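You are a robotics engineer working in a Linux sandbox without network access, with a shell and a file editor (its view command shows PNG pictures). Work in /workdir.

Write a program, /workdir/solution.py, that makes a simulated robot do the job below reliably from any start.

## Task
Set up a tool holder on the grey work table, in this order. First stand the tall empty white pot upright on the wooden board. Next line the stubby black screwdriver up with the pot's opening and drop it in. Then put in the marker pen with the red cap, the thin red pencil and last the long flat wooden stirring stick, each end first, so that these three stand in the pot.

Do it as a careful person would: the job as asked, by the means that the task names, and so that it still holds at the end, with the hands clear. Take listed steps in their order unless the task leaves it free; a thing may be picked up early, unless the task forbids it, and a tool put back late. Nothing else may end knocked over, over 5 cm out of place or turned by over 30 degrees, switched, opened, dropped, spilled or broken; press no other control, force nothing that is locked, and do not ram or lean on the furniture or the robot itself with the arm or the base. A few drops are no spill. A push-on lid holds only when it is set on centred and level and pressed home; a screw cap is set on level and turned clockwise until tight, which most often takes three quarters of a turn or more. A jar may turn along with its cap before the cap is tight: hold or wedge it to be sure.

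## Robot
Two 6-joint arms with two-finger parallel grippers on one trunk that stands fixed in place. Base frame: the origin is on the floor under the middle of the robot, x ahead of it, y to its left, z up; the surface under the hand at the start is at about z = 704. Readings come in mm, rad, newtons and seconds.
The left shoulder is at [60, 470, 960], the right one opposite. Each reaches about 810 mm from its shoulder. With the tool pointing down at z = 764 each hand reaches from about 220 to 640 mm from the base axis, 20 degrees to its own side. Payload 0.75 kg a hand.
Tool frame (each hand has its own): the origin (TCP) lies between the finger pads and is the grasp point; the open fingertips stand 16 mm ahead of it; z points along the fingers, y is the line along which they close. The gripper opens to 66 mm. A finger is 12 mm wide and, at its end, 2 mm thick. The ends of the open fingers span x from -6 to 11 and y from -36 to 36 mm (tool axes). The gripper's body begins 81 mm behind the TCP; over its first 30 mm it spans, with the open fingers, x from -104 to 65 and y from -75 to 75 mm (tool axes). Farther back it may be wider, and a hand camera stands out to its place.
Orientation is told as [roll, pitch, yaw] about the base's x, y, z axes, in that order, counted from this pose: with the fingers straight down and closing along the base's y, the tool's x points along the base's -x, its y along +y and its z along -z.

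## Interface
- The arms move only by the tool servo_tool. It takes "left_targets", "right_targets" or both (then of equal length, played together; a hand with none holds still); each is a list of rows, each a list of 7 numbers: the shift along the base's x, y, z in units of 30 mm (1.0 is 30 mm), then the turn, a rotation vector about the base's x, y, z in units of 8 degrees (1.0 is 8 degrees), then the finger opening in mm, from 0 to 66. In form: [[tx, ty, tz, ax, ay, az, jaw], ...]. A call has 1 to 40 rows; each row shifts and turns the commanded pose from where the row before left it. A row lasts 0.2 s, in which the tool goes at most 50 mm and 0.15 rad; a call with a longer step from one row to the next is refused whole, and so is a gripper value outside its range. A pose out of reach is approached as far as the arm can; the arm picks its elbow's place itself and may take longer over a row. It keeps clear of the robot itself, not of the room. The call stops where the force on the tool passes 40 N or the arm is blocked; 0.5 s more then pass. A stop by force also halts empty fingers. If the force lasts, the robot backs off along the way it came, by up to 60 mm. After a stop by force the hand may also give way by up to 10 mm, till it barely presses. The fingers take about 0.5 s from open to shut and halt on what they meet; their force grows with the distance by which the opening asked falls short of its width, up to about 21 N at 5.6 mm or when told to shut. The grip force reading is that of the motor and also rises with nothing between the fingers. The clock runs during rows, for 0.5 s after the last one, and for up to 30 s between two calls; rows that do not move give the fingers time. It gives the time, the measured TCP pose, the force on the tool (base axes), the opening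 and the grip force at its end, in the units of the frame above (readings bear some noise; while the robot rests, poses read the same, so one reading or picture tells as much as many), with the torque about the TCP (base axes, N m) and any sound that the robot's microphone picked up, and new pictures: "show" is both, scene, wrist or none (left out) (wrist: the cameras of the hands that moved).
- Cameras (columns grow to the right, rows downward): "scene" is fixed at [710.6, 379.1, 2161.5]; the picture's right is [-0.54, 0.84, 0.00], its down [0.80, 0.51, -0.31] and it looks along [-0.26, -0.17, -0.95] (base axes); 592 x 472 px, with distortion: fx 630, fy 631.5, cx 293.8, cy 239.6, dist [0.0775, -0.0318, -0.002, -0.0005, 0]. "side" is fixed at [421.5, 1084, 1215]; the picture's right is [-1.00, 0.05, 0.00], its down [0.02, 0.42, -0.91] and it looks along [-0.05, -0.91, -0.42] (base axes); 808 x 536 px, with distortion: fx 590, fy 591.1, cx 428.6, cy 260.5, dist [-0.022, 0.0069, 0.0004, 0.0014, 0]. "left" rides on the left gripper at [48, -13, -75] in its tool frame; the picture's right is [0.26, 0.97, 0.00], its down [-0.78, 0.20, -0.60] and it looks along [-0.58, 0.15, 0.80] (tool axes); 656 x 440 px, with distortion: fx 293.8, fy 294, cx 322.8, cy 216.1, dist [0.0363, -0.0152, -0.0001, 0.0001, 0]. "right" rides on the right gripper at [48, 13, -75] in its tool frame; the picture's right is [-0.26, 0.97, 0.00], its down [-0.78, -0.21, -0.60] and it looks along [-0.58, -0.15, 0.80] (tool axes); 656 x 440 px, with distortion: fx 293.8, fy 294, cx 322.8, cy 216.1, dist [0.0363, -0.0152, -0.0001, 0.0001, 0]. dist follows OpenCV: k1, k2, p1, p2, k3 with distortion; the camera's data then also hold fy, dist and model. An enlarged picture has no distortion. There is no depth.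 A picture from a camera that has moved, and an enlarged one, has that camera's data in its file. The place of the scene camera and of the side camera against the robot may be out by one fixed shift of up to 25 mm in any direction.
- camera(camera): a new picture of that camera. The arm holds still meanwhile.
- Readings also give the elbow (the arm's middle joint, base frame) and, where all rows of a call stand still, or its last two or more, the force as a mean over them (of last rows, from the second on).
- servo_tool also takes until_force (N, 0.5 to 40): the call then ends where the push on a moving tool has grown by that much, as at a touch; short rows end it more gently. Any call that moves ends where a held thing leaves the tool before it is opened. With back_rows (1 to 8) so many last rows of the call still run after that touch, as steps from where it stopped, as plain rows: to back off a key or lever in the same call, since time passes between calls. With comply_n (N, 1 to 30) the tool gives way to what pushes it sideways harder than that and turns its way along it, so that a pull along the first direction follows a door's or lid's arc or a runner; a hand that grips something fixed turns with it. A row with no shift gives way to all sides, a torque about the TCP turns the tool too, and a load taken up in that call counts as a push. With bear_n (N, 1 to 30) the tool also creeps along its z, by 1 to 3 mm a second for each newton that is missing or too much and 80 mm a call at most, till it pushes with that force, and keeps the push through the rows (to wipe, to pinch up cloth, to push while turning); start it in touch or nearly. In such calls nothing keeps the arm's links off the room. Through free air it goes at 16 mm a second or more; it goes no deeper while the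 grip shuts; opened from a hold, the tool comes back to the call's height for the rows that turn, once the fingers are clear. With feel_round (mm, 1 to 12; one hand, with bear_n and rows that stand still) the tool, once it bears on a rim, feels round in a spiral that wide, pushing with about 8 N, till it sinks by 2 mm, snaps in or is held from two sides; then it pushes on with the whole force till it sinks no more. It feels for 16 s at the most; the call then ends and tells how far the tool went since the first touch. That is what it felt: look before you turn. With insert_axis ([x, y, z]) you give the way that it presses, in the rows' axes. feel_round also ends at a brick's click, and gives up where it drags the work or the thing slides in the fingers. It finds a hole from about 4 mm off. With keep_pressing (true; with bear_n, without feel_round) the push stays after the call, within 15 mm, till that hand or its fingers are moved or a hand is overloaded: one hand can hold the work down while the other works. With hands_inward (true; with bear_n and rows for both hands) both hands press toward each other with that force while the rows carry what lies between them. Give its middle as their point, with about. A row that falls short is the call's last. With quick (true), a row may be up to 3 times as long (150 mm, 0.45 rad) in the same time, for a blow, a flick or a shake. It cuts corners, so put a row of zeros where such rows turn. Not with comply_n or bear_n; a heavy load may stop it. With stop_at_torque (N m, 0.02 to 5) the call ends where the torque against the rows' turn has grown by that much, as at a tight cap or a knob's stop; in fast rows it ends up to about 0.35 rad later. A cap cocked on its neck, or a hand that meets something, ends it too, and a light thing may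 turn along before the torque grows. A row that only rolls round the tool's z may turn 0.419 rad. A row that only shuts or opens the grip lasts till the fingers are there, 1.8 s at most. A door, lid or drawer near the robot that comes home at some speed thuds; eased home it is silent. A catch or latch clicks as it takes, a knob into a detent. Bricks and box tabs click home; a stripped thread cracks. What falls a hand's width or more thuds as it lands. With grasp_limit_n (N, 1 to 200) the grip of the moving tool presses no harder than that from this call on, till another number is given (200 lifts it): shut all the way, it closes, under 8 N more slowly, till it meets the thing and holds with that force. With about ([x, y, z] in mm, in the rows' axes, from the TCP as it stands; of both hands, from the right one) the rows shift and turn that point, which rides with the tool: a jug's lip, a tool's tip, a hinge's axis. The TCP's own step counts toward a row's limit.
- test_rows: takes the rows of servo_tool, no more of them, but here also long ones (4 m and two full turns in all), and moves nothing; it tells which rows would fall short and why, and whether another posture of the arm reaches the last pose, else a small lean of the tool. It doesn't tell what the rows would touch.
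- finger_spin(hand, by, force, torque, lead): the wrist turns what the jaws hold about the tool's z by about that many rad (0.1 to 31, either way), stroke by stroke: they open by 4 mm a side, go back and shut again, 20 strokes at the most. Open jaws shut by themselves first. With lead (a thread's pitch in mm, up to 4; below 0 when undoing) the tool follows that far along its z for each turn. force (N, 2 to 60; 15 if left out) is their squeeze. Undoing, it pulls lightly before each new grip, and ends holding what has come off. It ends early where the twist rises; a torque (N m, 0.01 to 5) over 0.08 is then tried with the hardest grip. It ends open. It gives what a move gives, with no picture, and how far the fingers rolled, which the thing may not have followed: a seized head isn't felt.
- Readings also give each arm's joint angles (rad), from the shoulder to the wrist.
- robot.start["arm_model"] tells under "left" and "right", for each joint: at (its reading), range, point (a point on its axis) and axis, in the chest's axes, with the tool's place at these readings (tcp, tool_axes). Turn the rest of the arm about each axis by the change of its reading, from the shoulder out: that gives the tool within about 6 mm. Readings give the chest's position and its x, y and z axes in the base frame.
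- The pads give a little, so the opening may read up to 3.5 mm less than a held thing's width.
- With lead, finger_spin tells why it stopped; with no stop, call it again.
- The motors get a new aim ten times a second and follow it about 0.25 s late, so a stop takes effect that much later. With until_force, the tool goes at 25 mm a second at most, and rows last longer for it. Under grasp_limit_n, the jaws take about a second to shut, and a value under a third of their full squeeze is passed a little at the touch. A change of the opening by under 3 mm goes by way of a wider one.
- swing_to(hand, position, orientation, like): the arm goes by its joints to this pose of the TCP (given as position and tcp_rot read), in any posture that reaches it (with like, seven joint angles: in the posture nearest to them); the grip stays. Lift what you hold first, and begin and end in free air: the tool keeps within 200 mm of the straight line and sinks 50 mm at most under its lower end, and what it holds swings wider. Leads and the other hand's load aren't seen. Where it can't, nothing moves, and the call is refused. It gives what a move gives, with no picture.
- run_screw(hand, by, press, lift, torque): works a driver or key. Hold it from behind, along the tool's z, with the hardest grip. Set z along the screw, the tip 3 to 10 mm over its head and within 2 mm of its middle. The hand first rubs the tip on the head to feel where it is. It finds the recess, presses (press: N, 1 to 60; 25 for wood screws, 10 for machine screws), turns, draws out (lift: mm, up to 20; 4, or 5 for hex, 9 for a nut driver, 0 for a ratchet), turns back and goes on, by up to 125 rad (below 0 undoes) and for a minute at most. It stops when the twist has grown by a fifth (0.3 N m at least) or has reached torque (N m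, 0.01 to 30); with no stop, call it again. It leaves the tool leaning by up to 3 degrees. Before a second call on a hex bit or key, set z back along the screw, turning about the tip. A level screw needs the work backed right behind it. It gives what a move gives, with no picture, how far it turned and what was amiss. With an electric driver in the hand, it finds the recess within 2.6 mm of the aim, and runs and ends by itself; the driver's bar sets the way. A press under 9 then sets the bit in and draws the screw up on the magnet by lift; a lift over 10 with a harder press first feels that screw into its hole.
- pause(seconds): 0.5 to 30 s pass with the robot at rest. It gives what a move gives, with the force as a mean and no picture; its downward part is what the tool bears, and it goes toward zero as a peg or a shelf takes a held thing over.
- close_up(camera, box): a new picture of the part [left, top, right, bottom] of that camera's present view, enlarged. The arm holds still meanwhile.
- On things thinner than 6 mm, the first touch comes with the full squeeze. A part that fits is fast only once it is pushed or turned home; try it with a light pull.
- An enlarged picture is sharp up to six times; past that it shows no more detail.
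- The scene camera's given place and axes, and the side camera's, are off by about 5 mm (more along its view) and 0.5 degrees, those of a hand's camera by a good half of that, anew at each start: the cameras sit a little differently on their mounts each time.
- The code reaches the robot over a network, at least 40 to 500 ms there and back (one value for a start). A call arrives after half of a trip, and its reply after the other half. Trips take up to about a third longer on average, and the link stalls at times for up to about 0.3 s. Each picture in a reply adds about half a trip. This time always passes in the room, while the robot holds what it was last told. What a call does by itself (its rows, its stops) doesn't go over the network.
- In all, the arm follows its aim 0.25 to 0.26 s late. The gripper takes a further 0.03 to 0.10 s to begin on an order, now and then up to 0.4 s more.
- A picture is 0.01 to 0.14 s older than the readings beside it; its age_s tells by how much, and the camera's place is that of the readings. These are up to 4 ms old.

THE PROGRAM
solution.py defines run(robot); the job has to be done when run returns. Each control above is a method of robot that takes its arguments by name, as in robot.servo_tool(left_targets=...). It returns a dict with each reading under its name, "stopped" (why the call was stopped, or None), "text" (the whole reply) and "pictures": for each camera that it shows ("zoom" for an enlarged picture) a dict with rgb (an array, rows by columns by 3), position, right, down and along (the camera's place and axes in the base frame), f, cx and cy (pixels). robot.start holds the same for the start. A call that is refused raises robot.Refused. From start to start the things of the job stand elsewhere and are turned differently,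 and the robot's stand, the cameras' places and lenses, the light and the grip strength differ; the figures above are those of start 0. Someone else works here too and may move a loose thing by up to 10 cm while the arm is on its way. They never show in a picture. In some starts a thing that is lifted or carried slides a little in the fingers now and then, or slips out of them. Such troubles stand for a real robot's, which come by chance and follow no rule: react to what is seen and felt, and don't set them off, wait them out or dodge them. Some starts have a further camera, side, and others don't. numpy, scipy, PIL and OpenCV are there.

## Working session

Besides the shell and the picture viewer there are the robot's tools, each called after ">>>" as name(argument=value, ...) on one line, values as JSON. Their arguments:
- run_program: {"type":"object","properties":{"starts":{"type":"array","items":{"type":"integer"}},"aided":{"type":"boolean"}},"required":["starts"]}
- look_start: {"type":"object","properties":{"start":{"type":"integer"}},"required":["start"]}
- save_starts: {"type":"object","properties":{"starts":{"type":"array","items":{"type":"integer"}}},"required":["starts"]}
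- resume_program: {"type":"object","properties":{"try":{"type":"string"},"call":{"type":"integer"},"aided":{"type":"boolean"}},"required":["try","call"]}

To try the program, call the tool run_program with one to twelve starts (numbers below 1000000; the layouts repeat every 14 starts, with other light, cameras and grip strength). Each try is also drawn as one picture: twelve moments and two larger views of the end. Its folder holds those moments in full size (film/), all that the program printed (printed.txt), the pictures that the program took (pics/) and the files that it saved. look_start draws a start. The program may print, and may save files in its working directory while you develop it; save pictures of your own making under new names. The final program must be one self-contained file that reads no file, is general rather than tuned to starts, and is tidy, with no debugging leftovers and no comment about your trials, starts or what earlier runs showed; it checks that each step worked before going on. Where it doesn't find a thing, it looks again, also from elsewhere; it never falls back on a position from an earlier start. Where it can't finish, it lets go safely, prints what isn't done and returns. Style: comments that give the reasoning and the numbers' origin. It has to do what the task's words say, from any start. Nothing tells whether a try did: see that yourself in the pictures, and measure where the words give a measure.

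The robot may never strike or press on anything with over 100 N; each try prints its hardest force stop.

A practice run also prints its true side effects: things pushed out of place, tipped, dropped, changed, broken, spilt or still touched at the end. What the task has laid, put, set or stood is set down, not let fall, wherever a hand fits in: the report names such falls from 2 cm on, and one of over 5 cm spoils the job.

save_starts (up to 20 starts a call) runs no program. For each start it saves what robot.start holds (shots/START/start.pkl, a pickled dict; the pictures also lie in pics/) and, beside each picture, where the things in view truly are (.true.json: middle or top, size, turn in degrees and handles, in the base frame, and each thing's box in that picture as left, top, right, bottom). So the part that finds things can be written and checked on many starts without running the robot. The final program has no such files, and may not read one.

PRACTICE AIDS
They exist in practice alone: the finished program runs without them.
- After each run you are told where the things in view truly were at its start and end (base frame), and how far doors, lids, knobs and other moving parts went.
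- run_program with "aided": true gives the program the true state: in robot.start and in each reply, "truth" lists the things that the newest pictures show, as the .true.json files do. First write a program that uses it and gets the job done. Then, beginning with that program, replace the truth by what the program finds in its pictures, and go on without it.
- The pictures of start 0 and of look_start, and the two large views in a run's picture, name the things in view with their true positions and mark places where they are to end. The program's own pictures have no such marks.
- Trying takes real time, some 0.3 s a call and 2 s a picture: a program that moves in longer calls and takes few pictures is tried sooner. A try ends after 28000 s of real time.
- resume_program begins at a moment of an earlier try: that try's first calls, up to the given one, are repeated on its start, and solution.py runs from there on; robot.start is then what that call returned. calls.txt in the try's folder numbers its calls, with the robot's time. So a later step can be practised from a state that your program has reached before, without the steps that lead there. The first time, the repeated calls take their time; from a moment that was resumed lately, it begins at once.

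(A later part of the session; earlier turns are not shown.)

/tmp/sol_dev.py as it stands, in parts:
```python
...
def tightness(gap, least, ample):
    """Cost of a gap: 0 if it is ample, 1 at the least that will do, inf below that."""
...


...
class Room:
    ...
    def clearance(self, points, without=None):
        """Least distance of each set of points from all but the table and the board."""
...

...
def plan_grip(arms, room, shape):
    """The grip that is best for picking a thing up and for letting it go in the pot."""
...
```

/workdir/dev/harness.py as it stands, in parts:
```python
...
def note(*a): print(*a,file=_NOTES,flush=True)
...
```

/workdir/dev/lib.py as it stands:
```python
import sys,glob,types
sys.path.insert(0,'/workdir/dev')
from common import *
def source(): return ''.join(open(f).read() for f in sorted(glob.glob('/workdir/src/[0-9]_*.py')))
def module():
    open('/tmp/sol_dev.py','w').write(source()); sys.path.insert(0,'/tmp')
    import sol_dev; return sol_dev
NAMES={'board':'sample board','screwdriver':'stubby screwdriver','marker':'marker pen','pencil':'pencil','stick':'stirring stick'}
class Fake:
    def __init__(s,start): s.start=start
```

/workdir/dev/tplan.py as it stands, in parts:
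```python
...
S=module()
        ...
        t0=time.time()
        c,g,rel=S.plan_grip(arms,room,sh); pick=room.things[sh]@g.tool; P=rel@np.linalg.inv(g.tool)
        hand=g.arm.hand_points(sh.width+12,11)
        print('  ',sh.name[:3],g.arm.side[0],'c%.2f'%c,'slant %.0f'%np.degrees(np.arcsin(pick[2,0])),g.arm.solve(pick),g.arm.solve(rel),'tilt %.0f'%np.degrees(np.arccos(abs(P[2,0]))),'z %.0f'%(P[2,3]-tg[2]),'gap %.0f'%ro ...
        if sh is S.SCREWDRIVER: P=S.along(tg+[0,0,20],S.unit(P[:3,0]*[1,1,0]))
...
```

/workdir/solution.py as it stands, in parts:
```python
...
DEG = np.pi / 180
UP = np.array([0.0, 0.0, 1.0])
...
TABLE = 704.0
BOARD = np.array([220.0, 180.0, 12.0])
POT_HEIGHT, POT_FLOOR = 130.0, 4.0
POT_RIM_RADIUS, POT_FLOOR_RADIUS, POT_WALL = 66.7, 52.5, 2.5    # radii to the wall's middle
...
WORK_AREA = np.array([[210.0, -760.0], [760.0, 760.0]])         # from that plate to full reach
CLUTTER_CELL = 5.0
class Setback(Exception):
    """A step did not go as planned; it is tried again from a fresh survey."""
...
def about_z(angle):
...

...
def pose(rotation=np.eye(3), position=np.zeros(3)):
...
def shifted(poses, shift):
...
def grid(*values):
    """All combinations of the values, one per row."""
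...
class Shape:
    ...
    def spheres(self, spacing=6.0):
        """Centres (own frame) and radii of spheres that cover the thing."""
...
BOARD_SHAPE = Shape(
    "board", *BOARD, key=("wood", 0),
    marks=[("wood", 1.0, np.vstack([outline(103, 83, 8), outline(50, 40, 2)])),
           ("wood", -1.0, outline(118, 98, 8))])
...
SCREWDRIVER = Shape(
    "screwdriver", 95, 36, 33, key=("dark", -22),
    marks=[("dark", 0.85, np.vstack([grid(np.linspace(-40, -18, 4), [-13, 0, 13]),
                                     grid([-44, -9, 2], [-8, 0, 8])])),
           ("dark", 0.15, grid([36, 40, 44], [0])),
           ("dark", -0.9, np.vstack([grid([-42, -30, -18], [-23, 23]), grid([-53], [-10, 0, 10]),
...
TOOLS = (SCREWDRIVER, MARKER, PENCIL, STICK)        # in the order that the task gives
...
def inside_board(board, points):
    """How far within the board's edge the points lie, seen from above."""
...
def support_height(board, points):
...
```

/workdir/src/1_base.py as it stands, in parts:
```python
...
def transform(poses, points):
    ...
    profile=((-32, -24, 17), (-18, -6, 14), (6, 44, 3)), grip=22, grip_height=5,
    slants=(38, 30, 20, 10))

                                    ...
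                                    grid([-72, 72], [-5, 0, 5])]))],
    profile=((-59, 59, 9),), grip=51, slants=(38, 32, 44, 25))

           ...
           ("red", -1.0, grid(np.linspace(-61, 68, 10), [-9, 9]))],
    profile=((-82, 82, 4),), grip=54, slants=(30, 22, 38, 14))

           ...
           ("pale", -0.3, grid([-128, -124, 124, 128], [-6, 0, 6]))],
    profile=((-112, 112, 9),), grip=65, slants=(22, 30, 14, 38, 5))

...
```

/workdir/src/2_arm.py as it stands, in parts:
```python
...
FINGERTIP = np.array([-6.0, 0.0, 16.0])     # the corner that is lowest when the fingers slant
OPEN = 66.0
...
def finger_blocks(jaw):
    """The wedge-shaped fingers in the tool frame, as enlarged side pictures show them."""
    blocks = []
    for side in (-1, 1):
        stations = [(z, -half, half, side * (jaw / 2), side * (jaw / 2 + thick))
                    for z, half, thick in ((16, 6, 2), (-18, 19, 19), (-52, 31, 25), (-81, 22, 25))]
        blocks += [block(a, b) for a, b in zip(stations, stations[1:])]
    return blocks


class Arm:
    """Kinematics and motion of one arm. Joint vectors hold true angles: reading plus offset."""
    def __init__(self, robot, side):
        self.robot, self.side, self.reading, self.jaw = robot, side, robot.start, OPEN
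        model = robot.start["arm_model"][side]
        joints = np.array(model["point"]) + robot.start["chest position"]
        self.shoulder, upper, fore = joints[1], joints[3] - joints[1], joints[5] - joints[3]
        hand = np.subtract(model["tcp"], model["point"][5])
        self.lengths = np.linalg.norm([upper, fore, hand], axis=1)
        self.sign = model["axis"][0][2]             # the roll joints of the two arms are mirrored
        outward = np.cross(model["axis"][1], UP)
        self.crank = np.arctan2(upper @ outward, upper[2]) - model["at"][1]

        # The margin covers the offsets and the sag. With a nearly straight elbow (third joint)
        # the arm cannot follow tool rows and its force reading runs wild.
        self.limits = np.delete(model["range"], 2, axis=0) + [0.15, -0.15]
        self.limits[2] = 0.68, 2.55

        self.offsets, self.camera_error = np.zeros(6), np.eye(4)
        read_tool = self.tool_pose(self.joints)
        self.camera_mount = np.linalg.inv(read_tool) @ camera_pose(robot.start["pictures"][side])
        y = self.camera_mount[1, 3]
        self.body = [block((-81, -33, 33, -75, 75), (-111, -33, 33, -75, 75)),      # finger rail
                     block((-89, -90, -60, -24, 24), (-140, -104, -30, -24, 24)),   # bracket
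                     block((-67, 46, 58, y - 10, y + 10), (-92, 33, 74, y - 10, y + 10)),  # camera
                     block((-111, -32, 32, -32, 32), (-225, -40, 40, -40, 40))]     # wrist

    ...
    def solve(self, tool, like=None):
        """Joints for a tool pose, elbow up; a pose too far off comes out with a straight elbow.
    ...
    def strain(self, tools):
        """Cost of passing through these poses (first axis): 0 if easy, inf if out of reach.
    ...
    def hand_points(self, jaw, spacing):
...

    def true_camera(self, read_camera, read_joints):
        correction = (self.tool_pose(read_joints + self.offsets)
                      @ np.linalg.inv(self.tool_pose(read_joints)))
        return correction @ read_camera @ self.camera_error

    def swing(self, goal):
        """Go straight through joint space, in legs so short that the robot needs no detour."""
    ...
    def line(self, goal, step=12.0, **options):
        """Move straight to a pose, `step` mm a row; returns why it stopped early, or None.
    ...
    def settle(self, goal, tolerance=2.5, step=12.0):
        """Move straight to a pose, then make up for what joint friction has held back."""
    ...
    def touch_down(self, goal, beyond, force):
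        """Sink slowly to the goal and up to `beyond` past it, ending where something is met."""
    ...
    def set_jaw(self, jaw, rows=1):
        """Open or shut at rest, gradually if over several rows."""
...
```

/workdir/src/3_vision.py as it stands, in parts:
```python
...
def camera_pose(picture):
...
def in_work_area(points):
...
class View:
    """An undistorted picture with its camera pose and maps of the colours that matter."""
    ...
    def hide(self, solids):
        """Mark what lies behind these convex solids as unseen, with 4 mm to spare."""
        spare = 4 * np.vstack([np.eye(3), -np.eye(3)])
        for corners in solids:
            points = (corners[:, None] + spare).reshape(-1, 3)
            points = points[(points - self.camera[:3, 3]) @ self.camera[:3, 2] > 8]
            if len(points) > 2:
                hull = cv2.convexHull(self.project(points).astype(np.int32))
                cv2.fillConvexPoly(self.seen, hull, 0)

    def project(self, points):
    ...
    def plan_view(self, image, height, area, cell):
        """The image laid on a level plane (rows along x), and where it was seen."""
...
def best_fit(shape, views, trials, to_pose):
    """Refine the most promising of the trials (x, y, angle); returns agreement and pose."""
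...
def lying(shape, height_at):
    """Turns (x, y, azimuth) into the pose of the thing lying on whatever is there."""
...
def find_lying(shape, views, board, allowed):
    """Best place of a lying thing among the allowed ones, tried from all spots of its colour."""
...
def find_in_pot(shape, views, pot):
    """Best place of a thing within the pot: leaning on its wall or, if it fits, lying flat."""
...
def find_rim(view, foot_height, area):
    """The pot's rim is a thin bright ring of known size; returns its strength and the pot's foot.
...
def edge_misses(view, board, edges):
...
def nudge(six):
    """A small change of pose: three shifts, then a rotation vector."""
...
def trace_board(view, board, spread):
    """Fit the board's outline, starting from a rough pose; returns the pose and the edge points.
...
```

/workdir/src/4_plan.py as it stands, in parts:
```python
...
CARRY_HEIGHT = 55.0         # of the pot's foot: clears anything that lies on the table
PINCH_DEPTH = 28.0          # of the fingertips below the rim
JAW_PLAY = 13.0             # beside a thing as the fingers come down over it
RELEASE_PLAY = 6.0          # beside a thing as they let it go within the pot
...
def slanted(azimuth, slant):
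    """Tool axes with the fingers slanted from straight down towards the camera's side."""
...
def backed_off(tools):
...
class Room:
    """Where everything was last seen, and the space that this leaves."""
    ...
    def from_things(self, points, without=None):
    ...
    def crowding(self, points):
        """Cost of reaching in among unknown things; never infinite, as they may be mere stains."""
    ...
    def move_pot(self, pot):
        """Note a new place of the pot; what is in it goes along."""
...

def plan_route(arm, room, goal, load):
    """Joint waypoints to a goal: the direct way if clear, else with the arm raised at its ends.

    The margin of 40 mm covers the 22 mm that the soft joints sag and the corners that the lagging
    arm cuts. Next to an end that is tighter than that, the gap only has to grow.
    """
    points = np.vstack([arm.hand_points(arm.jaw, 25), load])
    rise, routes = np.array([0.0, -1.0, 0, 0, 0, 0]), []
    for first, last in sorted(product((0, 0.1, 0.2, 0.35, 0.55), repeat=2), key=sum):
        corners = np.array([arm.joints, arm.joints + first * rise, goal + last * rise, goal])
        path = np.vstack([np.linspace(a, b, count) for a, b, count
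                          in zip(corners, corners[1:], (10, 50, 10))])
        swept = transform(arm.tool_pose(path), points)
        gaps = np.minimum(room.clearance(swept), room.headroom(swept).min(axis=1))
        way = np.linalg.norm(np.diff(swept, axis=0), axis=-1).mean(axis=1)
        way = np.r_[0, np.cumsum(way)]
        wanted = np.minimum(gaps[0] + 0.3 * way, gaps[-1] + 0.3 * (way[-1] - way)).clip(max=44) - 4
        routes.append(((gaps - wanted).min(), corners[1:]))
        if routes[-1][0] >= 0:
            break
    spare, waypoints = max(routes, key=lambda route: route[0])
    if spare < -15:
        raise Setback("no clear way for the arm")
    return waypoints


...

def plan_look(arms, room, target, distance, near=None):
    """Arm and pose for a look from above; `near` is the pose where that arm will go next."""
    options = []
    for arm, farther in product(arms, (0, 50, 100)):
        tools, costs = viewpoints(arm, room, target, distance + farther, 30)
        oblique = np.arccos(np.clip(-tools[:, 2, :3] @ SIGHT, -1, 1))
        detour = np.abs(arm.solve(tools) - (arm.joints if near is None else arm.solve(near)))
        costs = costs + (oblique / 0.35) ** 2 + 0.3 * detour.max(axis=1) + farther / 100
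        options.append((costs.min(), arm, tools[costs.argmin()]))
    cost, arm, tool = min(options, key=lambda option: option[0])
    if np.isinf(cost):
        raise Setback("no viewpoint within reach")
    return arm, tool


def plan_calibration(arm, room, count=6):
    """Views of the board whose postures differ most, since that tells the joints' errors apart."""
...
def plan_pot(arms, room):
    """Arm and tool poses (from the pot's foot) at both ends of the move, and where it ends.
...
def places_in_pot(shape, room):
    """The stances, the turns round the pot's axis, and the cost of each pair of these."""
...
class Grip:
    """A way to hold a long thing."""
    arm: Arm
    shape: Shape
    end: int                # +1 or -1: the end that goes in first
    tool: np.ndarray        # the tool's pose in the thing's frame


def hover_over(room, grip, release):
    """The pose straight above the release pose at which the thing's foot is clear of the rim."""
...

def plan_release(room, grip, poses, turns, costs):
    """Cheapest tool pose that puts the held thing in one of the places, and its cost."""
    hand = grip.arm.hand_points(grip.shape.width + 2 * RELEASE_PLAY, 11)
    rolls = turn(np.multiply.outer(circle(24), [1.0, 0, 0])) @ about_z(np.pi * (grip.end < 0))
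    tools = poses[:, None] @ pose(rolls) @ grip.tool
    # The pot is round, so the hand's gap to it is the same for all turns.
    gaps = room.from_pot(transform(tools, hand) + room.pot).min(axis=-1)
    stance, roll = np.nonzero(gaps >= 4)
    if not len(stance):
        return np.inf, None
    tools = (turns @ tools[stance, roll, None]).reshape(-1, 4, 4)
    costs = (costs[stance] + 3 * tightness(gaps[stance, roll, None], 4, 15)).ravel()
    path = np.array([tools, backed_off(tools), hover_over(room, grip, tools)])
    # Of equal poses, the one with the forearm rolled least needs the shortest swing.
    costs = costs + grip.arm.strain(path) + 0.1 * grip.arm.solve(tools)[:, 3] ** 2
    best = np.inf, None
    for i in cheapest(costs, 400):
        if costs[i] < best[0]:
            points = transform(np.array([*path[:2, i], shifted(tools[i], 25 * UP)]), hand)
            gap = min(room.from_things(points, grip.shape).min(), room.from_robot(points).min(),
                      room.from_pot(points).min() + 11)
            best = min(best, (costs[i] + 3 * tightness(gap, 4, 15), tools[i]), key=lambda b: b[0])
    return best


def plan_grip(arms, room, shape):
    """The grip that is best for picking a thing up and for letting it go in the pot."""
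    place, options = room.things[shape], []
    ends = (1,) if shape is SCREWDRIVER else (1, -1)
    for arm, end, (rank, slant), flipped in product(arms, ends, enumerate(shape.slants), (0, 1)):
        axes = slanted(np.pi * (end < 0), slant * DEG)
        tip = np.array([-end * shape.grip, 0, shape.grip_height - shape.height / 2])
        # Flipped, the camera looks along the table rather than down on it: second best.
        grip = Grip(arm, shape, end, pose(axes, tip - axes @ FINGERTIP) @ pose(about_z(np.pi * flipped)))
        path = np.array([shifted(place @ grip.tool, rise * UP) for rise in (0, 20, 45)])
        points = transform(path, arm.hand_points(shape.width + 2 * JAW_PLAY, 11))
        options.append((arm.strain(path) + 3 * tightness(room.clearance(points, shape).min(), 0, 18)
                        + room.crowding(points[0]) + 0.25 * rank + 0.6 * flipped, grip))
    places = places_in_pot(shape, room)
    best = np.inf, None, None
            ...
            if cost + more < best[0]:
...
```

```bash
cd /workdir; python3 - <<'E'
p='/workdir/src/2_arm.py'; s=open(p).read()
s=s.replace("self.limits[2] = 0.68, 2.55","self.limits[2, 0] = 0.68")
open(p,'w').write(s)
p='/workdir/src/1_base.py'; s=open(p).read()
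s=s.replace("slants=(38, 30, 20, 10)","slants=(35, 25, 44, 14, 0)").replace("slants=(38, 32, 44, 25)","slants=(38, 31, 45, 24, 16)").replace("slants=(30, 22, 38, 14)","slants=(30, 22, 38, 45, 13, 4)").replace("slants=(22, 30, 14, 38, 5)","slants=(22, 30, 13, 38, 4)")
open(p,'w').write(s)
p='/workdir/dev/tplan.py'; s=open(p).read()
s=s.replace("        c,g,rel=S.plan_grip(arms,room,sh); pick","        try: c,g,rel=S.plan_grip(arms,room,sh)\n        except S.Setback as e: print('   !!!',e); del room.things[sh]; continue\n        pick")
s=s.replace("'slant %.0f'%np.degrees(np.arcsin(pick[2,0]))","'slant %.0f'%np.degrees(np.arcsin(pick[2,0])),'cl %.0f'%room.clearance(S.transform(pick,g.arm.hand_points(sh.width+26,11)),sh)")
open(p,'w').write(s)
E
python3 dev/tplan.py 0 1 2 3 4 5 6 > /tmp/o1 & python3 dev/tplan.py 7 8 9 10 11 12 13 > /tmp/o2; wait; cat /tmp/o1 /tmp/o2 | grep -v sti
```

```text
0 pot left [ 0.22  0.4   1.88  0.05  0.76 -1.91] [ 0.89  0.69  1.3  -0.05  1.05 -1.18] off 0 0.4s
   scr r c3.39 slant 25 cl 3 [0.63 0.88 1.41 0.23 1.24 0.42] [ 0.85  0.69  1.42  0.49  0.29 -0.62] tilt 20 z 119 gap 17 0.6s
   mar r c4.32 slant -31 cl 20 [ 1.17  0.68  1.97 -1.08  0.59  2.19] [ 1.03  0.92  1.08 -0.97  0.73 -1.78] tilt 10 z 72 gap 11 7.2s
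   pen r c1.33 slant 30 cl 102 [ 0.71  0.68  1.95 -1.39  0.26 -1.29] [ 0.74  0.89  1.08  1.02  0.94 -1.66] tilt 9 z 90 gap 12 4.6s
1 pot left [ 0.3   0.36  1.94  0.11  0.76 -2.39] [ 0.9   0.53  1.6   0.02  0.91 -1.73] off 0 0.4s
   scr r c1.33 slant 25 cl 52 [ 0.15  0.49  2.4  -1.5  -0.34 -2.51] [ 1.22  0.83  1.14 -0.87  1.05  1.63] tilt 20 z 119 gap 17 0.5s
   mar r c2.08 slant 45 cl 20 [ 1.12  0.79  1.89 -1.51  0.69 -0.69] [ 0.86  0.86  1.11  0.79  0.89 -1.4 ] tilt 3 z 72 gap 13 4.4s
   pen r c1.94 slant 30 cl 147 [ 0.29  0.62  2.12 -1.04 -0.19 -2.4 ] [ 1.22  0.85  1.17 -1.01  1.2   1.95] tilt 9 z 90 gap 11 4.5s
2 pot left [-0.17 -0.04  2.55  0.09  0.53 -2.08] [ 0.97  0.42  1.78 -0.1   0.86 -0.8 ] off 0 0.3s
   scr r c0.75 slant 35 cl 43 [ 0.69  0.73  1.87 -1.39  0.41 -1.11] [ 1.06  0.8   1.14 -0.01  0.58  0.02] tilt 20 z 109 gap 16 0.4s
   mar r c4.55 slant -38 cl 26 [ 1.19  0.85  1.61 -0.96  0.84  2.16] [0.98 0.91 1.04 0.75 0.63 2.05] tilt 6 z 72 gap 10 5.5s
   pen r c1.61 slant 30 cl 99 [0.73 0.99 1.23 0.15 1.43 0.25] [ 1.14  0.83  1.2  -1.02  0.54  1.39] tilt 9 z 90 gap 13 2.3s
3 pot left [0.49 0.31 2.03 0.12 0.73 0.67] [0.91 0.8  1.1  0.05 1.15 1.15] off 0 0.4s
   scr r c0.75 slant 35 cl 36 [ 0.59  0.6   2.22  1.47 -0.5   2.56] [ 0.9   0.51  1.7  -0.21  0.34  0.3 ] tilt 20 z 109 gap 16 0.4s
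   mar r c2.51 slant 45 cl 29 [0.18 0.98 1.41 1.16 0.78 1.1 ] [ 0.7   0.81  1.2   0.81  1.13 -1.75] tilt 3 z 72 gap 13 4.5s
   pen r c0.85 slant 30 cl 19 [ 0.92  0.71  1.88 -0.84  0.73 -0.9 ] [ 1.1   0.83  1.19 -0.95  1.32  2.  ] tilt 8 z 90 gap 11 4.3s
4 pot left [ 0.64  0.25  2.12  0.14  0.71 -2.6 ] [ 0.93  0.79  1.1   0.07  1.16 -2.23] off 0 0.6s
   scr r c0.76 slant 35 cl 41 [ 0.2   0.68  1.99 -0.29  1.06 -0.23] [ 0.88  0.43  1.83  0.34  0.29 -0.47] tilt 20 z 109 gap 16 0.4s
   mar r c2.29 slant -38 cl 28 [ 0.52  0.65  2.17  0.28 -0.35 -0.14] [ 1.14  0.83  1.24 -0.88  1.31 -1.13] tilt 3 z 72 gap 13 2.6s
   pen r c0.70 slant 30 cl 99 [ 0.5   0.73  1.83 -0.75  0.82 -0.85] [ 0.69  0.81  1.24  0.93  1.35 -2.  ] tilt 8 z 90 gap 12 2.6s
5 pot left [0.04 0.27 2.09 0.16 0.75 0.19] [0.65 0.6  1.47 0.08 0.99 0.87] off 0 0.4s
   scr r c1.46 slant 35 cl 14 [ 0.48  0.58  2.28  0.89 -0.4   2.76] [0.93 0.87 1.   0.14 0.53 0.17] tilt 20 z 129 gap 20 0.7s
   mar l c2.65 slant -38 cl 13 [ 1.26  1.01  1.24 -0.92  0.62  1.55] [0.55 0.86 1.13 0.84 1.26 1.28] tilt 7 z 72 gap 14 5.0s
   pen r c1.33 slant 30 cl 53 [ 0.71  0.57  2.26  1.38 -0.37  2.5 ] [ 0.93  0.9   1.07  0.76  0.38 -1.02] tilt 9 z 90 gap 11 5.1s
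6 pot left [ 0.6   0.58  1.66  0.71  0.75 -1.76] [ 1.02  0.93  0.93  0.4   0.87 -1.04] off 0 0.6s
   scr r c1.08 slant 35 cl 69 [ 0.13  0.98  1.27 -0.38  1.4  -0.53] [ 0.55  0.77  1.22  0.53  1.5  -2.2 ] tilt 20 z 109 gap 16 0.6s
   mar r c6.60 slant -24 cl 4 [ 0.54  0.74  1.75 -0.73  0.48  1.48] [ 0.86  0.46  2.1   0.71 -0.48  2.65] tilt 10 z 72 gap 9 2.0s
   pen r c1.28 slant -30 cl 26 [ 0.3   0.51  2.69 -0.31 -0.57 -0.03] [ 1.01  0.76  1.33 -0.78  1.56 -0.84] tilt 9 z 90 gap 16 1.3s
7 pot left [ 0.55  0.23  2.16 -0.15  0.71 -0.38] [ 1.07  0.46  1.72 -0.14  0.97  0.1 ] off 0 0.3s
   scr r c1.43 slant 25 cl 25 [ 1.03  0.96  1.25 -0.13  1.36 -0.26] [ 1.15  0.78  1.25 -0.23  0.34  0.29] tilt 20 z 119 gap 17 0.4s
   mar l c2.98 slant -38 cl 12 [ 1.26  0.94  1.41 -0.99  0.72  1.85] [0.67 0.72 1.41 0.6  1.55 0.74] tilt 7 z 72 gap 14 5.4s
   pen r c1.40 slant 30 cl 194 [0.32 0.71 1.88 1.07 0.51 1.17] [ 1.21  0.84  1.19 -1.06  0.57  1.5 ] tilt 9 z 90 gap 11 5.1s
8 pot left [ 0.51  0.25  2.16 -0.23  0.48 -2.17] [ 0.72  0.85  1.03 -0.18  1.04 -2.07] off 0 0.4s
   scr r c1.26 slant 35 cl 95 [-0.33  0.57  2.34  1.38  0.62  0.41] [ 0.81  0.89  1.01 -0.03  0.42  0.46] tilt 20 z 129 gap 15 0.7s
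   mar r c5.59 slant -24 cl 15 [ 0.69  0.59  2.11 -1.18  0.3   1.86] [0.74 1.06 0.89 0.98 0.32 2.03] tilt 7 z 72 gap 7 5.9s
   pen r c2.19 slant 30 cl 70 [ 0.81  0.64  2.05 -1.46  0.34 -1.04] [ 0.8   0.94  1.02  0.67  0.29 -0.82] tilt 5 z 90 gap 11 6.0s
9 pot left [ 0.52  0.37  1.92  0.04  0.74 -1.86] [ 0.92  0.75  1.18 -0.02  1.1  -1.43] off 0 0.4s
   scr r c1.79 slant 25 cl 11 [ 0.7   0.47  2.45 -1.27  0.45 -0.51] [ 1.12  0.88  1.05 -0.85  1.19  1.7 ] tilt 20 z 119 gap 17 0.7s
   !!! no grip on the marker is within reach
   pen r c0.49 slant 30 cl 30 [ 1.09  0.78  1.71 -0.61  0.96 -0.77] [ 0.7   0.85  1.15  1.03  0.98 -1.68] tilt 8 z 90 gap 14 2.9s
10 pot right [ 1.08  0.87  1.03 -0.21  1.03 -1.96] [ 0.72  0.29  2.04 -0.17  0.55 -2.28] off 0 0.5s
   scr r c1.67 slant 35 cl 8 [-0.47  0.83  1.61  0.7   1.02  0.81] [ 0.59  0.78  1.18  0.45  1.6  -2.38] tilt 20 z 109 gap 16 0.6s
   mar r c1.88 slant -38 cl 34 [ 0.44  0.59  2.62  0.39 -0.72  0.04] [ 0.99  0.73  1.39 -0.69  1.47 -0.87] tilt 7 z 72 gap 14 2.7s
   pen r c0.49 slant 30 cl 208 [-0.34  0.84  1.57  0.22  1.23  0.29] [ 0.69  0.36  2.1  -0.99 -0.33  0.73] tilt 8 z 90 gap 14 2.1s
11 pot left [0.41 0.35 1.96 0.15 0.82 0.05] [0.89 0.83 1.03 0.1  1.21 0.59] off 0 0.5s
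   scr r c0.84 slant 35 cl 82 [-0.21  0.93  1.38  0.49  1.27  0.65] [ 0.89  0.46  1.78  0.3   0.31 -0.41] tilt 20 z 109 gap 16 0.5s
   mar r c2.08 slant 45 cl 79 [0.03 0.68 2.3  1.31 0.82 0.22] [ 1.11  0.83  1.16 -0.76  1.3   1.9 ] tilt 3 z 72 gap 13 6.8s
   pen r c0.72 slant 30 cl 228 [0.09 0.76 1.76 0.9  0.65 1.17] [ 0.71  0.84  1.17  0.93  1.36 -1.97] tilt 8 z 90 gap 12 1.6s
12 pot left [0.66 0.36 2.08 0.9  0.44 1.42] [0.95 0.85 1.09 0.32 0.73 2.3 ] off 0 0.4s
   scr r c0.75 slant 35 cl 119 [-0.44  0.6   2.22  1.29  0.63  0.55] [ 0.76  0.51  1.69  0.04  0.33 -0.05] tilt 20 z 109 gap 16 0.5s
   mar r c4.69 slant -38 cl 8 [ 0.49  1.    1.28  0.3   1.47 -2.77] [ 0.98  0.88  1.14 -0.92  1.23 -1.26] tilt 3 z 72 gap 13 6.2s
   pen r c0.55 slant 30 cl 79 [0.38 0.87 1.49 0.08 1.3  0.11] [ 0.56  0.87  1.11  0.95  1.29 -1.88] tilt 8 z 90 gap 14 2.0s
13 pot left [0.45 0.21 2.19 0.14 0.68 0.61] [0.82 0.54 1.57 0.07 0.94 1.04] off 0 0.3s
   scr r c0.75 slant 35 cl 26 [ 0.64  0.78  1.74 -0.33  1.19 -0.34] [ 0.98  0.68  1.37  0.09  0.48 -0.14] tilt 20 z 109 gap 16 0.4s
   mar l c2.41 slant -38 cl 20 [ 1.23  1.    1.27 -0.8   0.35  1.09] [0.79 0.58 1.69 1.17 0.39 1.62] tilt 7 z 72 gap 14 8.6s
   pen r c1.19 slant 30 cl 155 [0.45 0.89 1.44 0.3  1.26 0.44] [ 0.8   0.88  1.09  1.    1.1  -1.77] tilt 9 z 90 gap 12 2.6s
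```

```bash
cd /workdir; python3 - <<'E'
p='/workdir/src/4_plan.py'; s=open(p).read()
s=s.replace("def plan_release(room, grip, poses, turns, costs):\n    \"\"\"Cheapest tool pose that puts the held thing in one of the places, and its cost.\"\"\"",
"def plan_release(room, grip, poses, turns, costs):\n    \"\"\"Cheapest tool pose that puts the held thing in one of the places, and its cost.\"\"\"")
s=s.replace("    tools = poses[:, None] @ pose(rolls) @ grip.tool\n","    tools = shifted(poses[:, None] @ pose(rolls) @ grip.tool, grip.fall * UP)\n")
s=s.replace('''    tool: np.ndarray        # the tool's pose in the thing's frame
''','''    tool: np.ndarray        # the tool's pose in the thing's frame
    fall: float             # how far above the pot's floor it has to be let go
''')
a=s.index("def plan_grip(")
s=s[:a]+'''def hovering(shape, tools):
    return shifted(tools, (HOVER + shape.height / 2) * UP)


def plan_grip(arms, room, shape):
    """The grip that is best for picking a thing up and for letting it go, and that last pose."""
    place, options = room.things[shape], []
    ends = (1,) if shape is SCREWDRIVER else (1, -1)
    for arm, end, (rank, slant), flipped in product(arms, ends, enumerate(shape.slants), (0, 1)):
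        axes = slanted(np.pi * (end < 0), slant * DEG)
        tip = np.array([-end * shape.grip, 0, shape.grip_height - shape.height / 2])
        # Flipped, the camera looks along the table rather than down on it: second best.
        tool = pose(axes, tip - axes @ FINGERTIP) @ pose(about_z(np.pi * flipped))
        path = np.array([place @ tool, shifted(place @ tool, 25 * UP), hovering(shape, place @ tool)])
        points = transform(path, arm.hand_points(shape.width + 2 * JAW_PLAY, 11))
        cost = (arm.strain(path) + 3 * tightness(room.clearance(points, shape).min(), -1, 16)
                + room.crowding(points[0]) + 0.2 * rank + 0.5 * flipped)
        # Only where the hand does not fit in is a thing let go above the floor.
        options += [(cost + (fall / 10) ** 1.5, Grip(arm, shape, end, tool, fall))
                    for fall in (0, 10, 30)]
    places = places_in_pot(shape, room)
    best = np.inf, None, None
    for cost, grip in sorted(options, key=lambda option: option[0]):
        if cost + places[2].min() + 0.3 < best[0]:
            more, release = plan_release(room, grip, *places)
            if cost + more < best[0]:
                best = cost + more, grip, release
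    if best[1] is None:
        raise Setback(f"no grip on the {shape.name} is within reach")
    return best
'''
s=s.replace("JAW_PLAY = 13.0 ","HOVER = 48.0                # of the fingertips for the last look, well over the joints' sag\nJAW_PLAY = 13.0 ")
open(p,'w').write(s)

p='/workdir/src/2_arm.py'; s=open(p).read()
s=s.replace('''    def true_camera(''','''    def fingers(self):
        """The parts that show in the hand's own camera: the front two thirds of each finger."""
        return [transform(self.tool, b) for b in finger_blocks(self.opening) if b[:, 2].min() > -60]

    def true_camera(''')
open(p,'w').write(s)

p='/workdir/src/3_vision.py'; s=open(p).read()
s=s.replace('with 4 mm to spare."""\n        spare = 4 *','with 2 mm to spare."""\n        spare = 2 *')
open(p,'w').write(s)
E
cat > src/5_job.py <<'E'

# --------------------------------------------------------------------------------------- job

PARKED = np.array([-0.3, -0.5, 1.9, 0.0, 1.6, 0.0])     # folded up, out of the scene camera's way
SECTIONS = [np.array([450.0, y, TABLE]) for y in (-150, 150, -450, 450)]    # cover the work area
NOTHING = np.zeros((0, 3))
ATTEMPTS = 6

# Expected sizes of the errors to be calibrated. The task gives 2 to 6 degrees at the hand in all
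# and some 3 mm and 0.3 degrees for its camera; the wrist's joints take the largest share.
JOINT_SPREAD = np.array([1.2, 1.0, 1.2, 2.5, 2.0, 1.0]) * DEG
MOUNT_SPREAD = np.array([3.0, 3.0, 3.0, 0.4 * DEG, 0.4 * DEG, 0.4 * DEG])


def within(centre, radius):
    return lambda points: np.linalg.norm(points[..., :2] - centre[:2], axis=-1) < radius


def same_way(place, earlier):
    """The pose turned end for end if need be, so that it points the way the earlier one did."""
    return place @ pose(about_z(np.pi * (place[:3, 0] @ earlier[:3, 0] < 0)))


def fit_arms(sightings, board):
    """Set the arms' errors so that all sightings agree on one board; returns it and the misfit."""
    arms = list(dict.fromkeys(arm for arm, *_ in sightings))

    def apply(x):
        for arm, errors in zip(arms, x[3:].reshape(-1, 12)):
            arm.offsets = errors[:6] * JOINT_SPREAD
            arm.camera_error = nudge(errors[6:] * MOUNT_SPREAD)
        return board @ pose(about_z(0.1 * x[2]), [50 * x[0], 50 * x[1], 0])

    def misses(x):
        fitted, pixels = apply(x), []
        for arm, joints, camera, view, edges in sightings:
            view.camera = arm.true_camera(camera, joints)
            pixels.append(edge_misses(view, fitted, edges))
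        return pixels

    # The edge points of one picture share its error, so each counts as 4 pixels uncertain.
    x = least_squares(lambda x: np.r_[np.concatenate(misses(x)) / 4, x],
                      np.zeros(3 + 12 * len(arms)), loss="soft_l1").x
    misfit = max(np.median(np.abs(pixels)) for pixels in misses(x))
    note('calib',misfit,[np.median(np.abs(pixels)).round(1) for pixels in misses(x)],x)
    return apply(x), misfit


class Job:
    def __init__(self, robot):
        self.robot = robot
        self.arms = [Arm(robot, side) for side in ("left", "right")]
        self.room = Room(self.arms)
        self.scene_fix = np.eye(4)      # from the scene camera's given pose to its true one
        self.overview = None
        self.placed = []

    # Moving about and looking.

    def travel(self, arm, goal, load=NOTHING):
        """Take one arm to a posture; the other is parked first, so they cannot meet."""
        for other in self.arms:
            if other is not arm and goal is not PARKED:
                self.travel(other, PARKED)
        if np.abs(goal - arm.joints).max() > (0.15 if goal is PARKED else 0.02):
            last = arm.joints
            for waypoint in plan_route(arm, self.room, goal, load):
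                if np.abs(waypoint - last).max() > 0.01:
                    arm.swing(waypoint)
                last = waypoint

    def scene_view(self, around=None, reach=230):
        """The scene camera's whole picture, or a close-up that reaches so far round a point."""
        if around is None:
            picture = self.robot.camera(camera="scene")["pictures"]["scene"]
        else:
            whole = self.overview
            half = reach * whole.focal[0] / np.linalg.norm(around - whole.camera[:3, 3])
            middle = np.clip(whole.project(around), half, whole.size - half)
            box = np.r_[middle - half, middle + half].astype(int).tolist()
            picture = self.robot.close_up(camera="scene", box=box)["pictures"]["zoom"]
        solids = [solid for arm in self.arms for solid in arm.solids()]
        return View(picture, self.scene_fix @ camera_pose(picture), solids, self.room.board)

    def hand_view(self, arm):
        picture = self.robot.camera(camera=arm.side)["pictures"][arm.side]
        camera = arm.true_camera(camera_pose(picture), arm.joints - arm.offsets)
        return View(picture, camera, arm.fingers(), self.room.board)

    def look_at(self, target, distance):
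        arm, tool = plan_look(self.arms, self.room, target, distance)
        self.travel(arm, arm.solve(tool))
        return self.hand_view(arm)

    def table_views(self):
        """Ever closer views of the whole work area, for as long as the caller looks on."""
        yield self.overview
        for section in SECTIONS:
            yield self.scene_view(section)
        for section in SECTIONS:
            yield self.look_at(section, 420)

    def take_overview(self):
        for arm in self.arms:
            self.travel(arm, PARKED)
        self.overview = self.scene_view()

    def survey(self):
        """Note roughly where the pot, the loose things and any clutter are."""
        room = self.room
        self.take_overview()
        for view in self.table_views():
            strength, pot = self.find_pot(view, WORK_AREA)
            note('survey pot',strength,pot)
            if strength > 0.6:
                room.move_pot(pot)
                break
        else:
            raise Setback("the pot is not to be seen upright")
        for shape in TOOLS:
            if shape not in self.placed:
                score, place = find_lying(shape, [self.overview], room.board, self.outside_pot)
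                note('survey',shape.name,score,None if place is None else place[:3,3])
                room.things.pop(shape, None)
                if score > 0.45:
                    room.things[shape] = place
        room.clutter = find_clutter(self.overview, room)

    def outside_pot(self, points):
        return in_work_area(points) & ~within(self.room.pot, POT_RIM_RADIUS)(points)

    def find_pot(self, view, area):
        strength, pot = find_rim(view, TABLE, area)
        if support_height(self.room.board, pot) > TABLE:
            strength, pot = find_rim(view, TABLE + BOARD[2], pot[:2] + [[-30], [30]])
        return strength, pot

    def refind_pot(self, view, reach, least):
        """Update the pot's place from a view of it; returns how far that was off."""
        strength, pot = self.find_pot(view, self.room.pot[:2] + [[-reach], [reach]])
        note('refind pot',strength,pot)
        if strength < least:
            raise Setback("the pot is not where it was")
        shift = pot - self.room.pot
        self.room.move_pot(pot)
        return shift

    # The steps.

    def calibrate(self):
        """Learn the errors of both arms and of the scene camera from views of the board."""
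        room = self.room
        self.take_overview()
        for view in self.table_views():
            score, rough = find_lying(BOARD_SHAPE, [view], None, in_work_area)
            if score > 0.5:
                break
        else:
            raise Setback("the board is not to be seen")
        room.board, sightings = rough, []
        for arm in self.arms:
            for posture in plan_calibration(arm, room):
                self.travel(arm, posture)
                view = self.hand_view(arm)
                joints = arm.joints - arm.offsets
                read = np.linalg.inv(arm.true_camera(np.eye(4), joints) @ np.linalg.inv(arm.camera_error)) @ view.camera @ np.linalg.inv(arm.camera_error)
                score, seen = find_lying(BOARD_SHAPE, [view], None, within(rough[:3, 3], 120))
                if score > 0.3:
                    _, edges = trace_board(view, same_way(seen, rough), [10, 10, 10, 0.05, 0.05, 0.05])
                    note('board view',score,len(edges))
                    if len(edges) > 45:
                        sightings.append((arm, joints, read, view, edges))
            if sum(sighting[0] is arm for sighting in sightings) < 4:
                raise Setback("too few views of the board")
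        room.board, misfit = fit_arms(sightings, rough)
        note('board',room.board[:3,3],np.degrees(np.arctan2(room.board[1,0],room.board[0,0])))
        if misfit > 4:
            raise Setback("the views of the board disagree")
        self.take_overview()
        view = self.scene_view(room.board[:3, 3])
        score, seen = find_lying(BOARD_SHAPE, [view], None, within(room.board[:3, 3], 120))
        if score < 0.5:
            raise Setback("the board is not where it was")
        traced, _ = trace_board(view, same_way(seen, room.board), [15, 15, 15, 0.01, 0.01, 0.01])
        self.scene_fix = room.board @ np.linalg.inv(traced) @ self.scene_fix

    def stand_pot(self):
        room = self.room
        self.survey()
        self.refind_pot(self.look_at(room.pot + POT_HEIGHT * UP, 230), 120, 0.4)
        if inside_board(room.board, room.pot) > POT_FLOOR_RADIUS + 5:
            return
        arm, first, last, target = plan_pot(self.arms, room)
        above = (PINCH_DEPTH + HOVER) * UP
        pinch = shifted(first, room.pot)
        self.travel(arm, arm.solve(shifted(pinch, above), pinch))
        arm.settle(shifted(pinch, above))
        self.refind_pot(self.hand_view(arm), 15, 0.25)
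        pinch = shifted(first, room.pot)
        arm.jaw = 44
        arm.settle(shifted(pinch, (PINCH_DEPTH + 10) * UP))
        if arm.touch_down(pinch, 0, 8) > 12:
            raise Setback("the fingers met the pot's rim")
        arm.settle(pinch)
        first = shifted(arm.tool, -room.pot)
        arm.set_jaw(0)
        self.hand_view(arm)
        arm.settle(shifted(first, room.pot + CARRY_HEIGHT * UP), 6, 8)
        self.hand_view(arm)
        down = shifted(last, target)
        arm.settle(shifted(down, (CARRY_HEIGHT - BOARD[2]) * UP), 4, 20)
        self.hand_view(arm)
        arm.settle(shifted(down, 15 * UP))
        note('set down',arm.touch_down(down, 3, 6))
        room.move_pot(target)
        arm.set_jaw(44, 4)
        arm.settle(shifted(arm.tool, above), 10)
        arm.set_jaw(OPEN)
        self.refind_pot(self.look_at(room.pot + POT_HEIGHT * UP, 230), 120, 0.4)
        if inside_board(room.board, room.pot) < POT_FLOOR_RADIUS + 5:
            raise Setback("the pot does not stand on the board")

    def locate(self, shape):
        """Find a thing on the table and make sure of it from close by."""
        room = self.room
        for view in self.table_views():
            score, place = find_lying(shape, [view], room.board, self.outside_pot)
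            if score > 0.4:
                near = within(place[:3, 3], 110 + shape.length / 2)
                close = self.look_at(place[:3, 3], 230)
                score, place = find_lying(shape, [close], room.board,
                                          lambda points: near(points) & self.outside_pot(points))
                note('close look',shape.name,score,None if place is None else (place[:3,3],place[:3,0]))
                if score > 0.55:
                    room.things[shape] = place
                    return
        raise Setback(f"the {shape.name} is not to be seen")

    def pick_up(self, grip):
        room, arm, shape = self.room, grip.arm, grip.shape
        place = room.things[shape]
        tool = place @ grip.tool
        self.travel(arm, arm.solve(hovering(shape, tool), tool))
        arm.settle(hovering(shape, tool), 4)
        start = [*place[:2, 3], np.arctan2(place[1, 0], place[0, 0])]
        score, seen = best_fit(shape, [self.hand_view(arm)], np.array([start]),
                               lying(shape, lambda p: support_height(room.board, p)))
        note('low look',score,(np.linalg.inv(place)@seen)[:3,3],(np.linalg.inv(place)@seen)[1,0])
        if score < 0.25:
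            raise Setback(f"the {shape.name} is not where it was")
        place = shifted(seen, place[:3, 0] * (place[:3, 0] @ (place[:3, 3] - seen[:3, 3])))
        tool = place @ grip.tool
        arm.jaw = shape.width + 2 * JAW_PLAY
        arm.settle(shifted(tool, 14 * UP), 2)
        left = arm.touch_down(tool, 0 if shape.grip_height else 5, 6)
        note('touch',left,(np.linalg.inv(tool)@arm.tool)[:3,3])
        arm.set_jaw(0)
        note('width',arm.opening)
        if abs(arm.opening + 2 - shape.width) > 0.25 * shape.width + 2:
            raise Setback(f"the fingers missed the {shape.name}")
        del room.things[shape]
        arm.settle(hovering(shape, tool), 12, 8)
        self.hand_view(arm)

    def put_in(self, shape):
        room = self.room
        pot = room.pot
        self.survey()
        if np.linalg.norm(room.pot - pot) < 10:
            room.move_pot(pot)
        self.locate(shape)
        cost, grip, release = plan_grip(self.arms, room, shape)
        arm = grip.arm
        P=release@np.linalg.inv(grip.tool)
        note('PLAN',shape.name,arm.side,'cost',cost,'end',grip.end,'fall',grip.fall,'slant',np.degrees(np.arcsin((room.things[shape]@grip.tool)[2,0])),'goal',P[:3,3],P[:3,0])
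        self.pick_up(grip)
        centres, radii = shape.spheres()
        load = transform(np.linalg.inv(grip.tool), centres)
        hover = hover_over(room, grip, release)
        self.travel(arm, arm.solve(hover, release), load)
        arm.settle(hover, 4)
        self.scene_view(room.pot + 130 * UP)
        self.robot.camera(camera='side') if 'side' in self.robot.start['pictures'] else None
        arm.settle(shifted(release, 25 * UP), 2.5, 8)
        left = arm.touch_down(release, 0, 6)
        note('insert',left,arm.tool[:3,3]-release[:3,3])
        self.robot.camera(camera='side') if 'side' in self.robot.start['pictures'] else None
        arm.set_jaw(shape.width + 2 * RELEASE_PLAY, 3)
        room.things[shape] = arm.tool @ np.linalg.inv(grip.tool)
        arm.settle(backed_off(arm.tool), 12, 6)
        arm.settle(shifted(arm.tool, 40 * UP), 25)
        arm.set_jaw(OPEN)
        self.placed.append(shape)
        self.inspect()

    def inspect(self):
        room = self.room
        view = self.look_at(room.pot + POT_HEIGHT * UP, 230)
        self.refind_pot(view, 120, 0.4)
        for shape in self.placed:
            score, place = find_in_pot(shape, [view], room.pot)
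            note('in pot',shape.name,score,place[:3,3],place[:3,0])
            if score > 0.3:
                room.things[shape] = place

    def let_go(self):
        for arm in self.arms:
            if arm.jaw < OPEN:
                arm.set_jaw(max(arm.jaw, min(arm.opening + 20, OPEN)), 3)
                arm.line(shifted(arm.tool, 80 * UP))
                arm.set_jaw(OPEN)


def run(robot):
    job = Job(robot)
    steps = [("calibrating", job.calibrate), ("standing the pot on the board", job.stand_pot)]
    steps += [(f"putting in the {shape.name}", lambda shape=shape: job.put_in(shape))
              for shape in TOOLS]
    for index, (name, step) in enumerate(steps):
        for _ in range(2):
            try:
                note('=====',name)
                step()
                break
            except (Setback, robot.Refused) as trouble:
                print(f"{name}: {trouble}")
                note(f"!!!!! {name}: {trouble}")
                job.let_go()
        else:
            print("Not done:", "; ".join(name for name, _ in steps[index:]))
            break
    job.take_overview()
E
python3 - <<'E'
p='/workdir/src/4_plan.py'; s=open(p).read()
s=s.replace('''def plan_route(''','''def find_clutter(view, room):
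    """Map of where the table shows something that is not part of the job."""
    bare, seen = view.plan_view(view.colours["table"], TABLE + 25, WORK_AREA, CLUTTER_CELL)
    bare = cv2.morphologyEx((bare > 0.5).astype(np.uint8), cv2.MORPH_OPEN, np.ones((3, 3)))
    top = cv2.fillConvexPoly(np.zeros_like(bare), cv2.convexHull(cv2.findNonZero(bare)), 1)
    cells = grid(*map(np.arange, bare.shape)) * CLUTTER_CELL + WORK_AREA[0]
    points = np.c_[cells, np.full(len(cells), TABLE + 10)]
    # The pot, and whatever is in it, covers the table far beyond its foot in a slanting view.
    known = ((room.from_things(points) < 30) | (inside_board(room.board, points) > -30)
             | (np.linalg.norm(cells - room.pot[:2], axis=1) < 140)).reshape(bare.shape)
    odd = ((top > bare) & (seen > 0) & ~known).astype(np.float32)
    return cv2.morphologyEx(odd, cv2.MORPH_OPEN, np.ones((4, 4)))


def plan_route(''')
s=s.replace("def plan_look(arms, room, target, distance, near=None):\n    \"\"\"Arm and pose for a look from above; `near` is the pose where that arm will go next.\"\"\"","def plan_look(arms, room, target, distance):\n    \"\"\"Arm and tool pose for a look at the target from above.\"\"\"")
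s=s.replace("(arm.joints if near is None else arm.solve(near))","arm.joints")
open(p,'w').write(s)
E
cat > dev/build.sh <<'E'
cd /workdir; cat src/[0-9]_*.py dev/harness.py > solution.py; python3 -c "import ast;ast.parse(open('/workdir/solution.py').read())"
E
sh dev/build.sh
```

```text
(no output)
```

>>> run_program(starts=[3], aided=true)

```text
start 3: the program ran to its end; ended at 209 s after 150 calls; force stops 0; side effects: none; picture: runs/005_start3/film.png
truly, at the start (base frame, mm): mixing pot middle [403.0, 213.0, 769.0], turned -82.0 degrees; sample board middle [415.0, -41.0, 710.0], turned 17.0 degrees; stubby screwdriver middle [451.0, -349.0, 720.0], turned -22.0 degrees; marker pen middle [585.0, -186.0, 713.0], turned 77.0 degrees; pencil middle [427.0, -245.0, 708.0], turned 144.0 degrees; stirring stick middle [438.0, 470.0, 708.0], turned -101.0 degrees
truly, at the end (base frame, mm): mixing pot middle [422.0, -46.0, 781.0], turned -90.0 degrees; sample board middle [415.0, -41.0, 710.0], turned 16.0 degrees; stubby screwdriver middle [425.0, -43.0, 736.0], turned -163.0 degrees; marker pen middle [585.0, -186.0, 713.0], turned 77.0 degrees; pencil middle [427.0, -245.0, 708.0], turned 144.0 degrees; stirring stick middle [438.0, 470.0, 708.0], turned -101.0 degrees; lifter lever middle [409.0, -650.0, 766.0], turned to 48.0 degrees (shut 48.0, open 0.0); suction lifter middle [430.0, -650.0, 760.0], turned -90.0 degrees
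truly, parts that move: lifter lever turns from 48 (shut) to 0 (open) degrees: 48 at the start, 48 to 48 on the way, 48 at the end
standing the pot on the board: the pot is not where it was
putting in the screwdriver: the pot is not where it was
putting in the screwdriver: it found no way there; nothing moved
Not done: putting in the screwdriver; putting in the marker; putting in the pencil; putting in the stick
```

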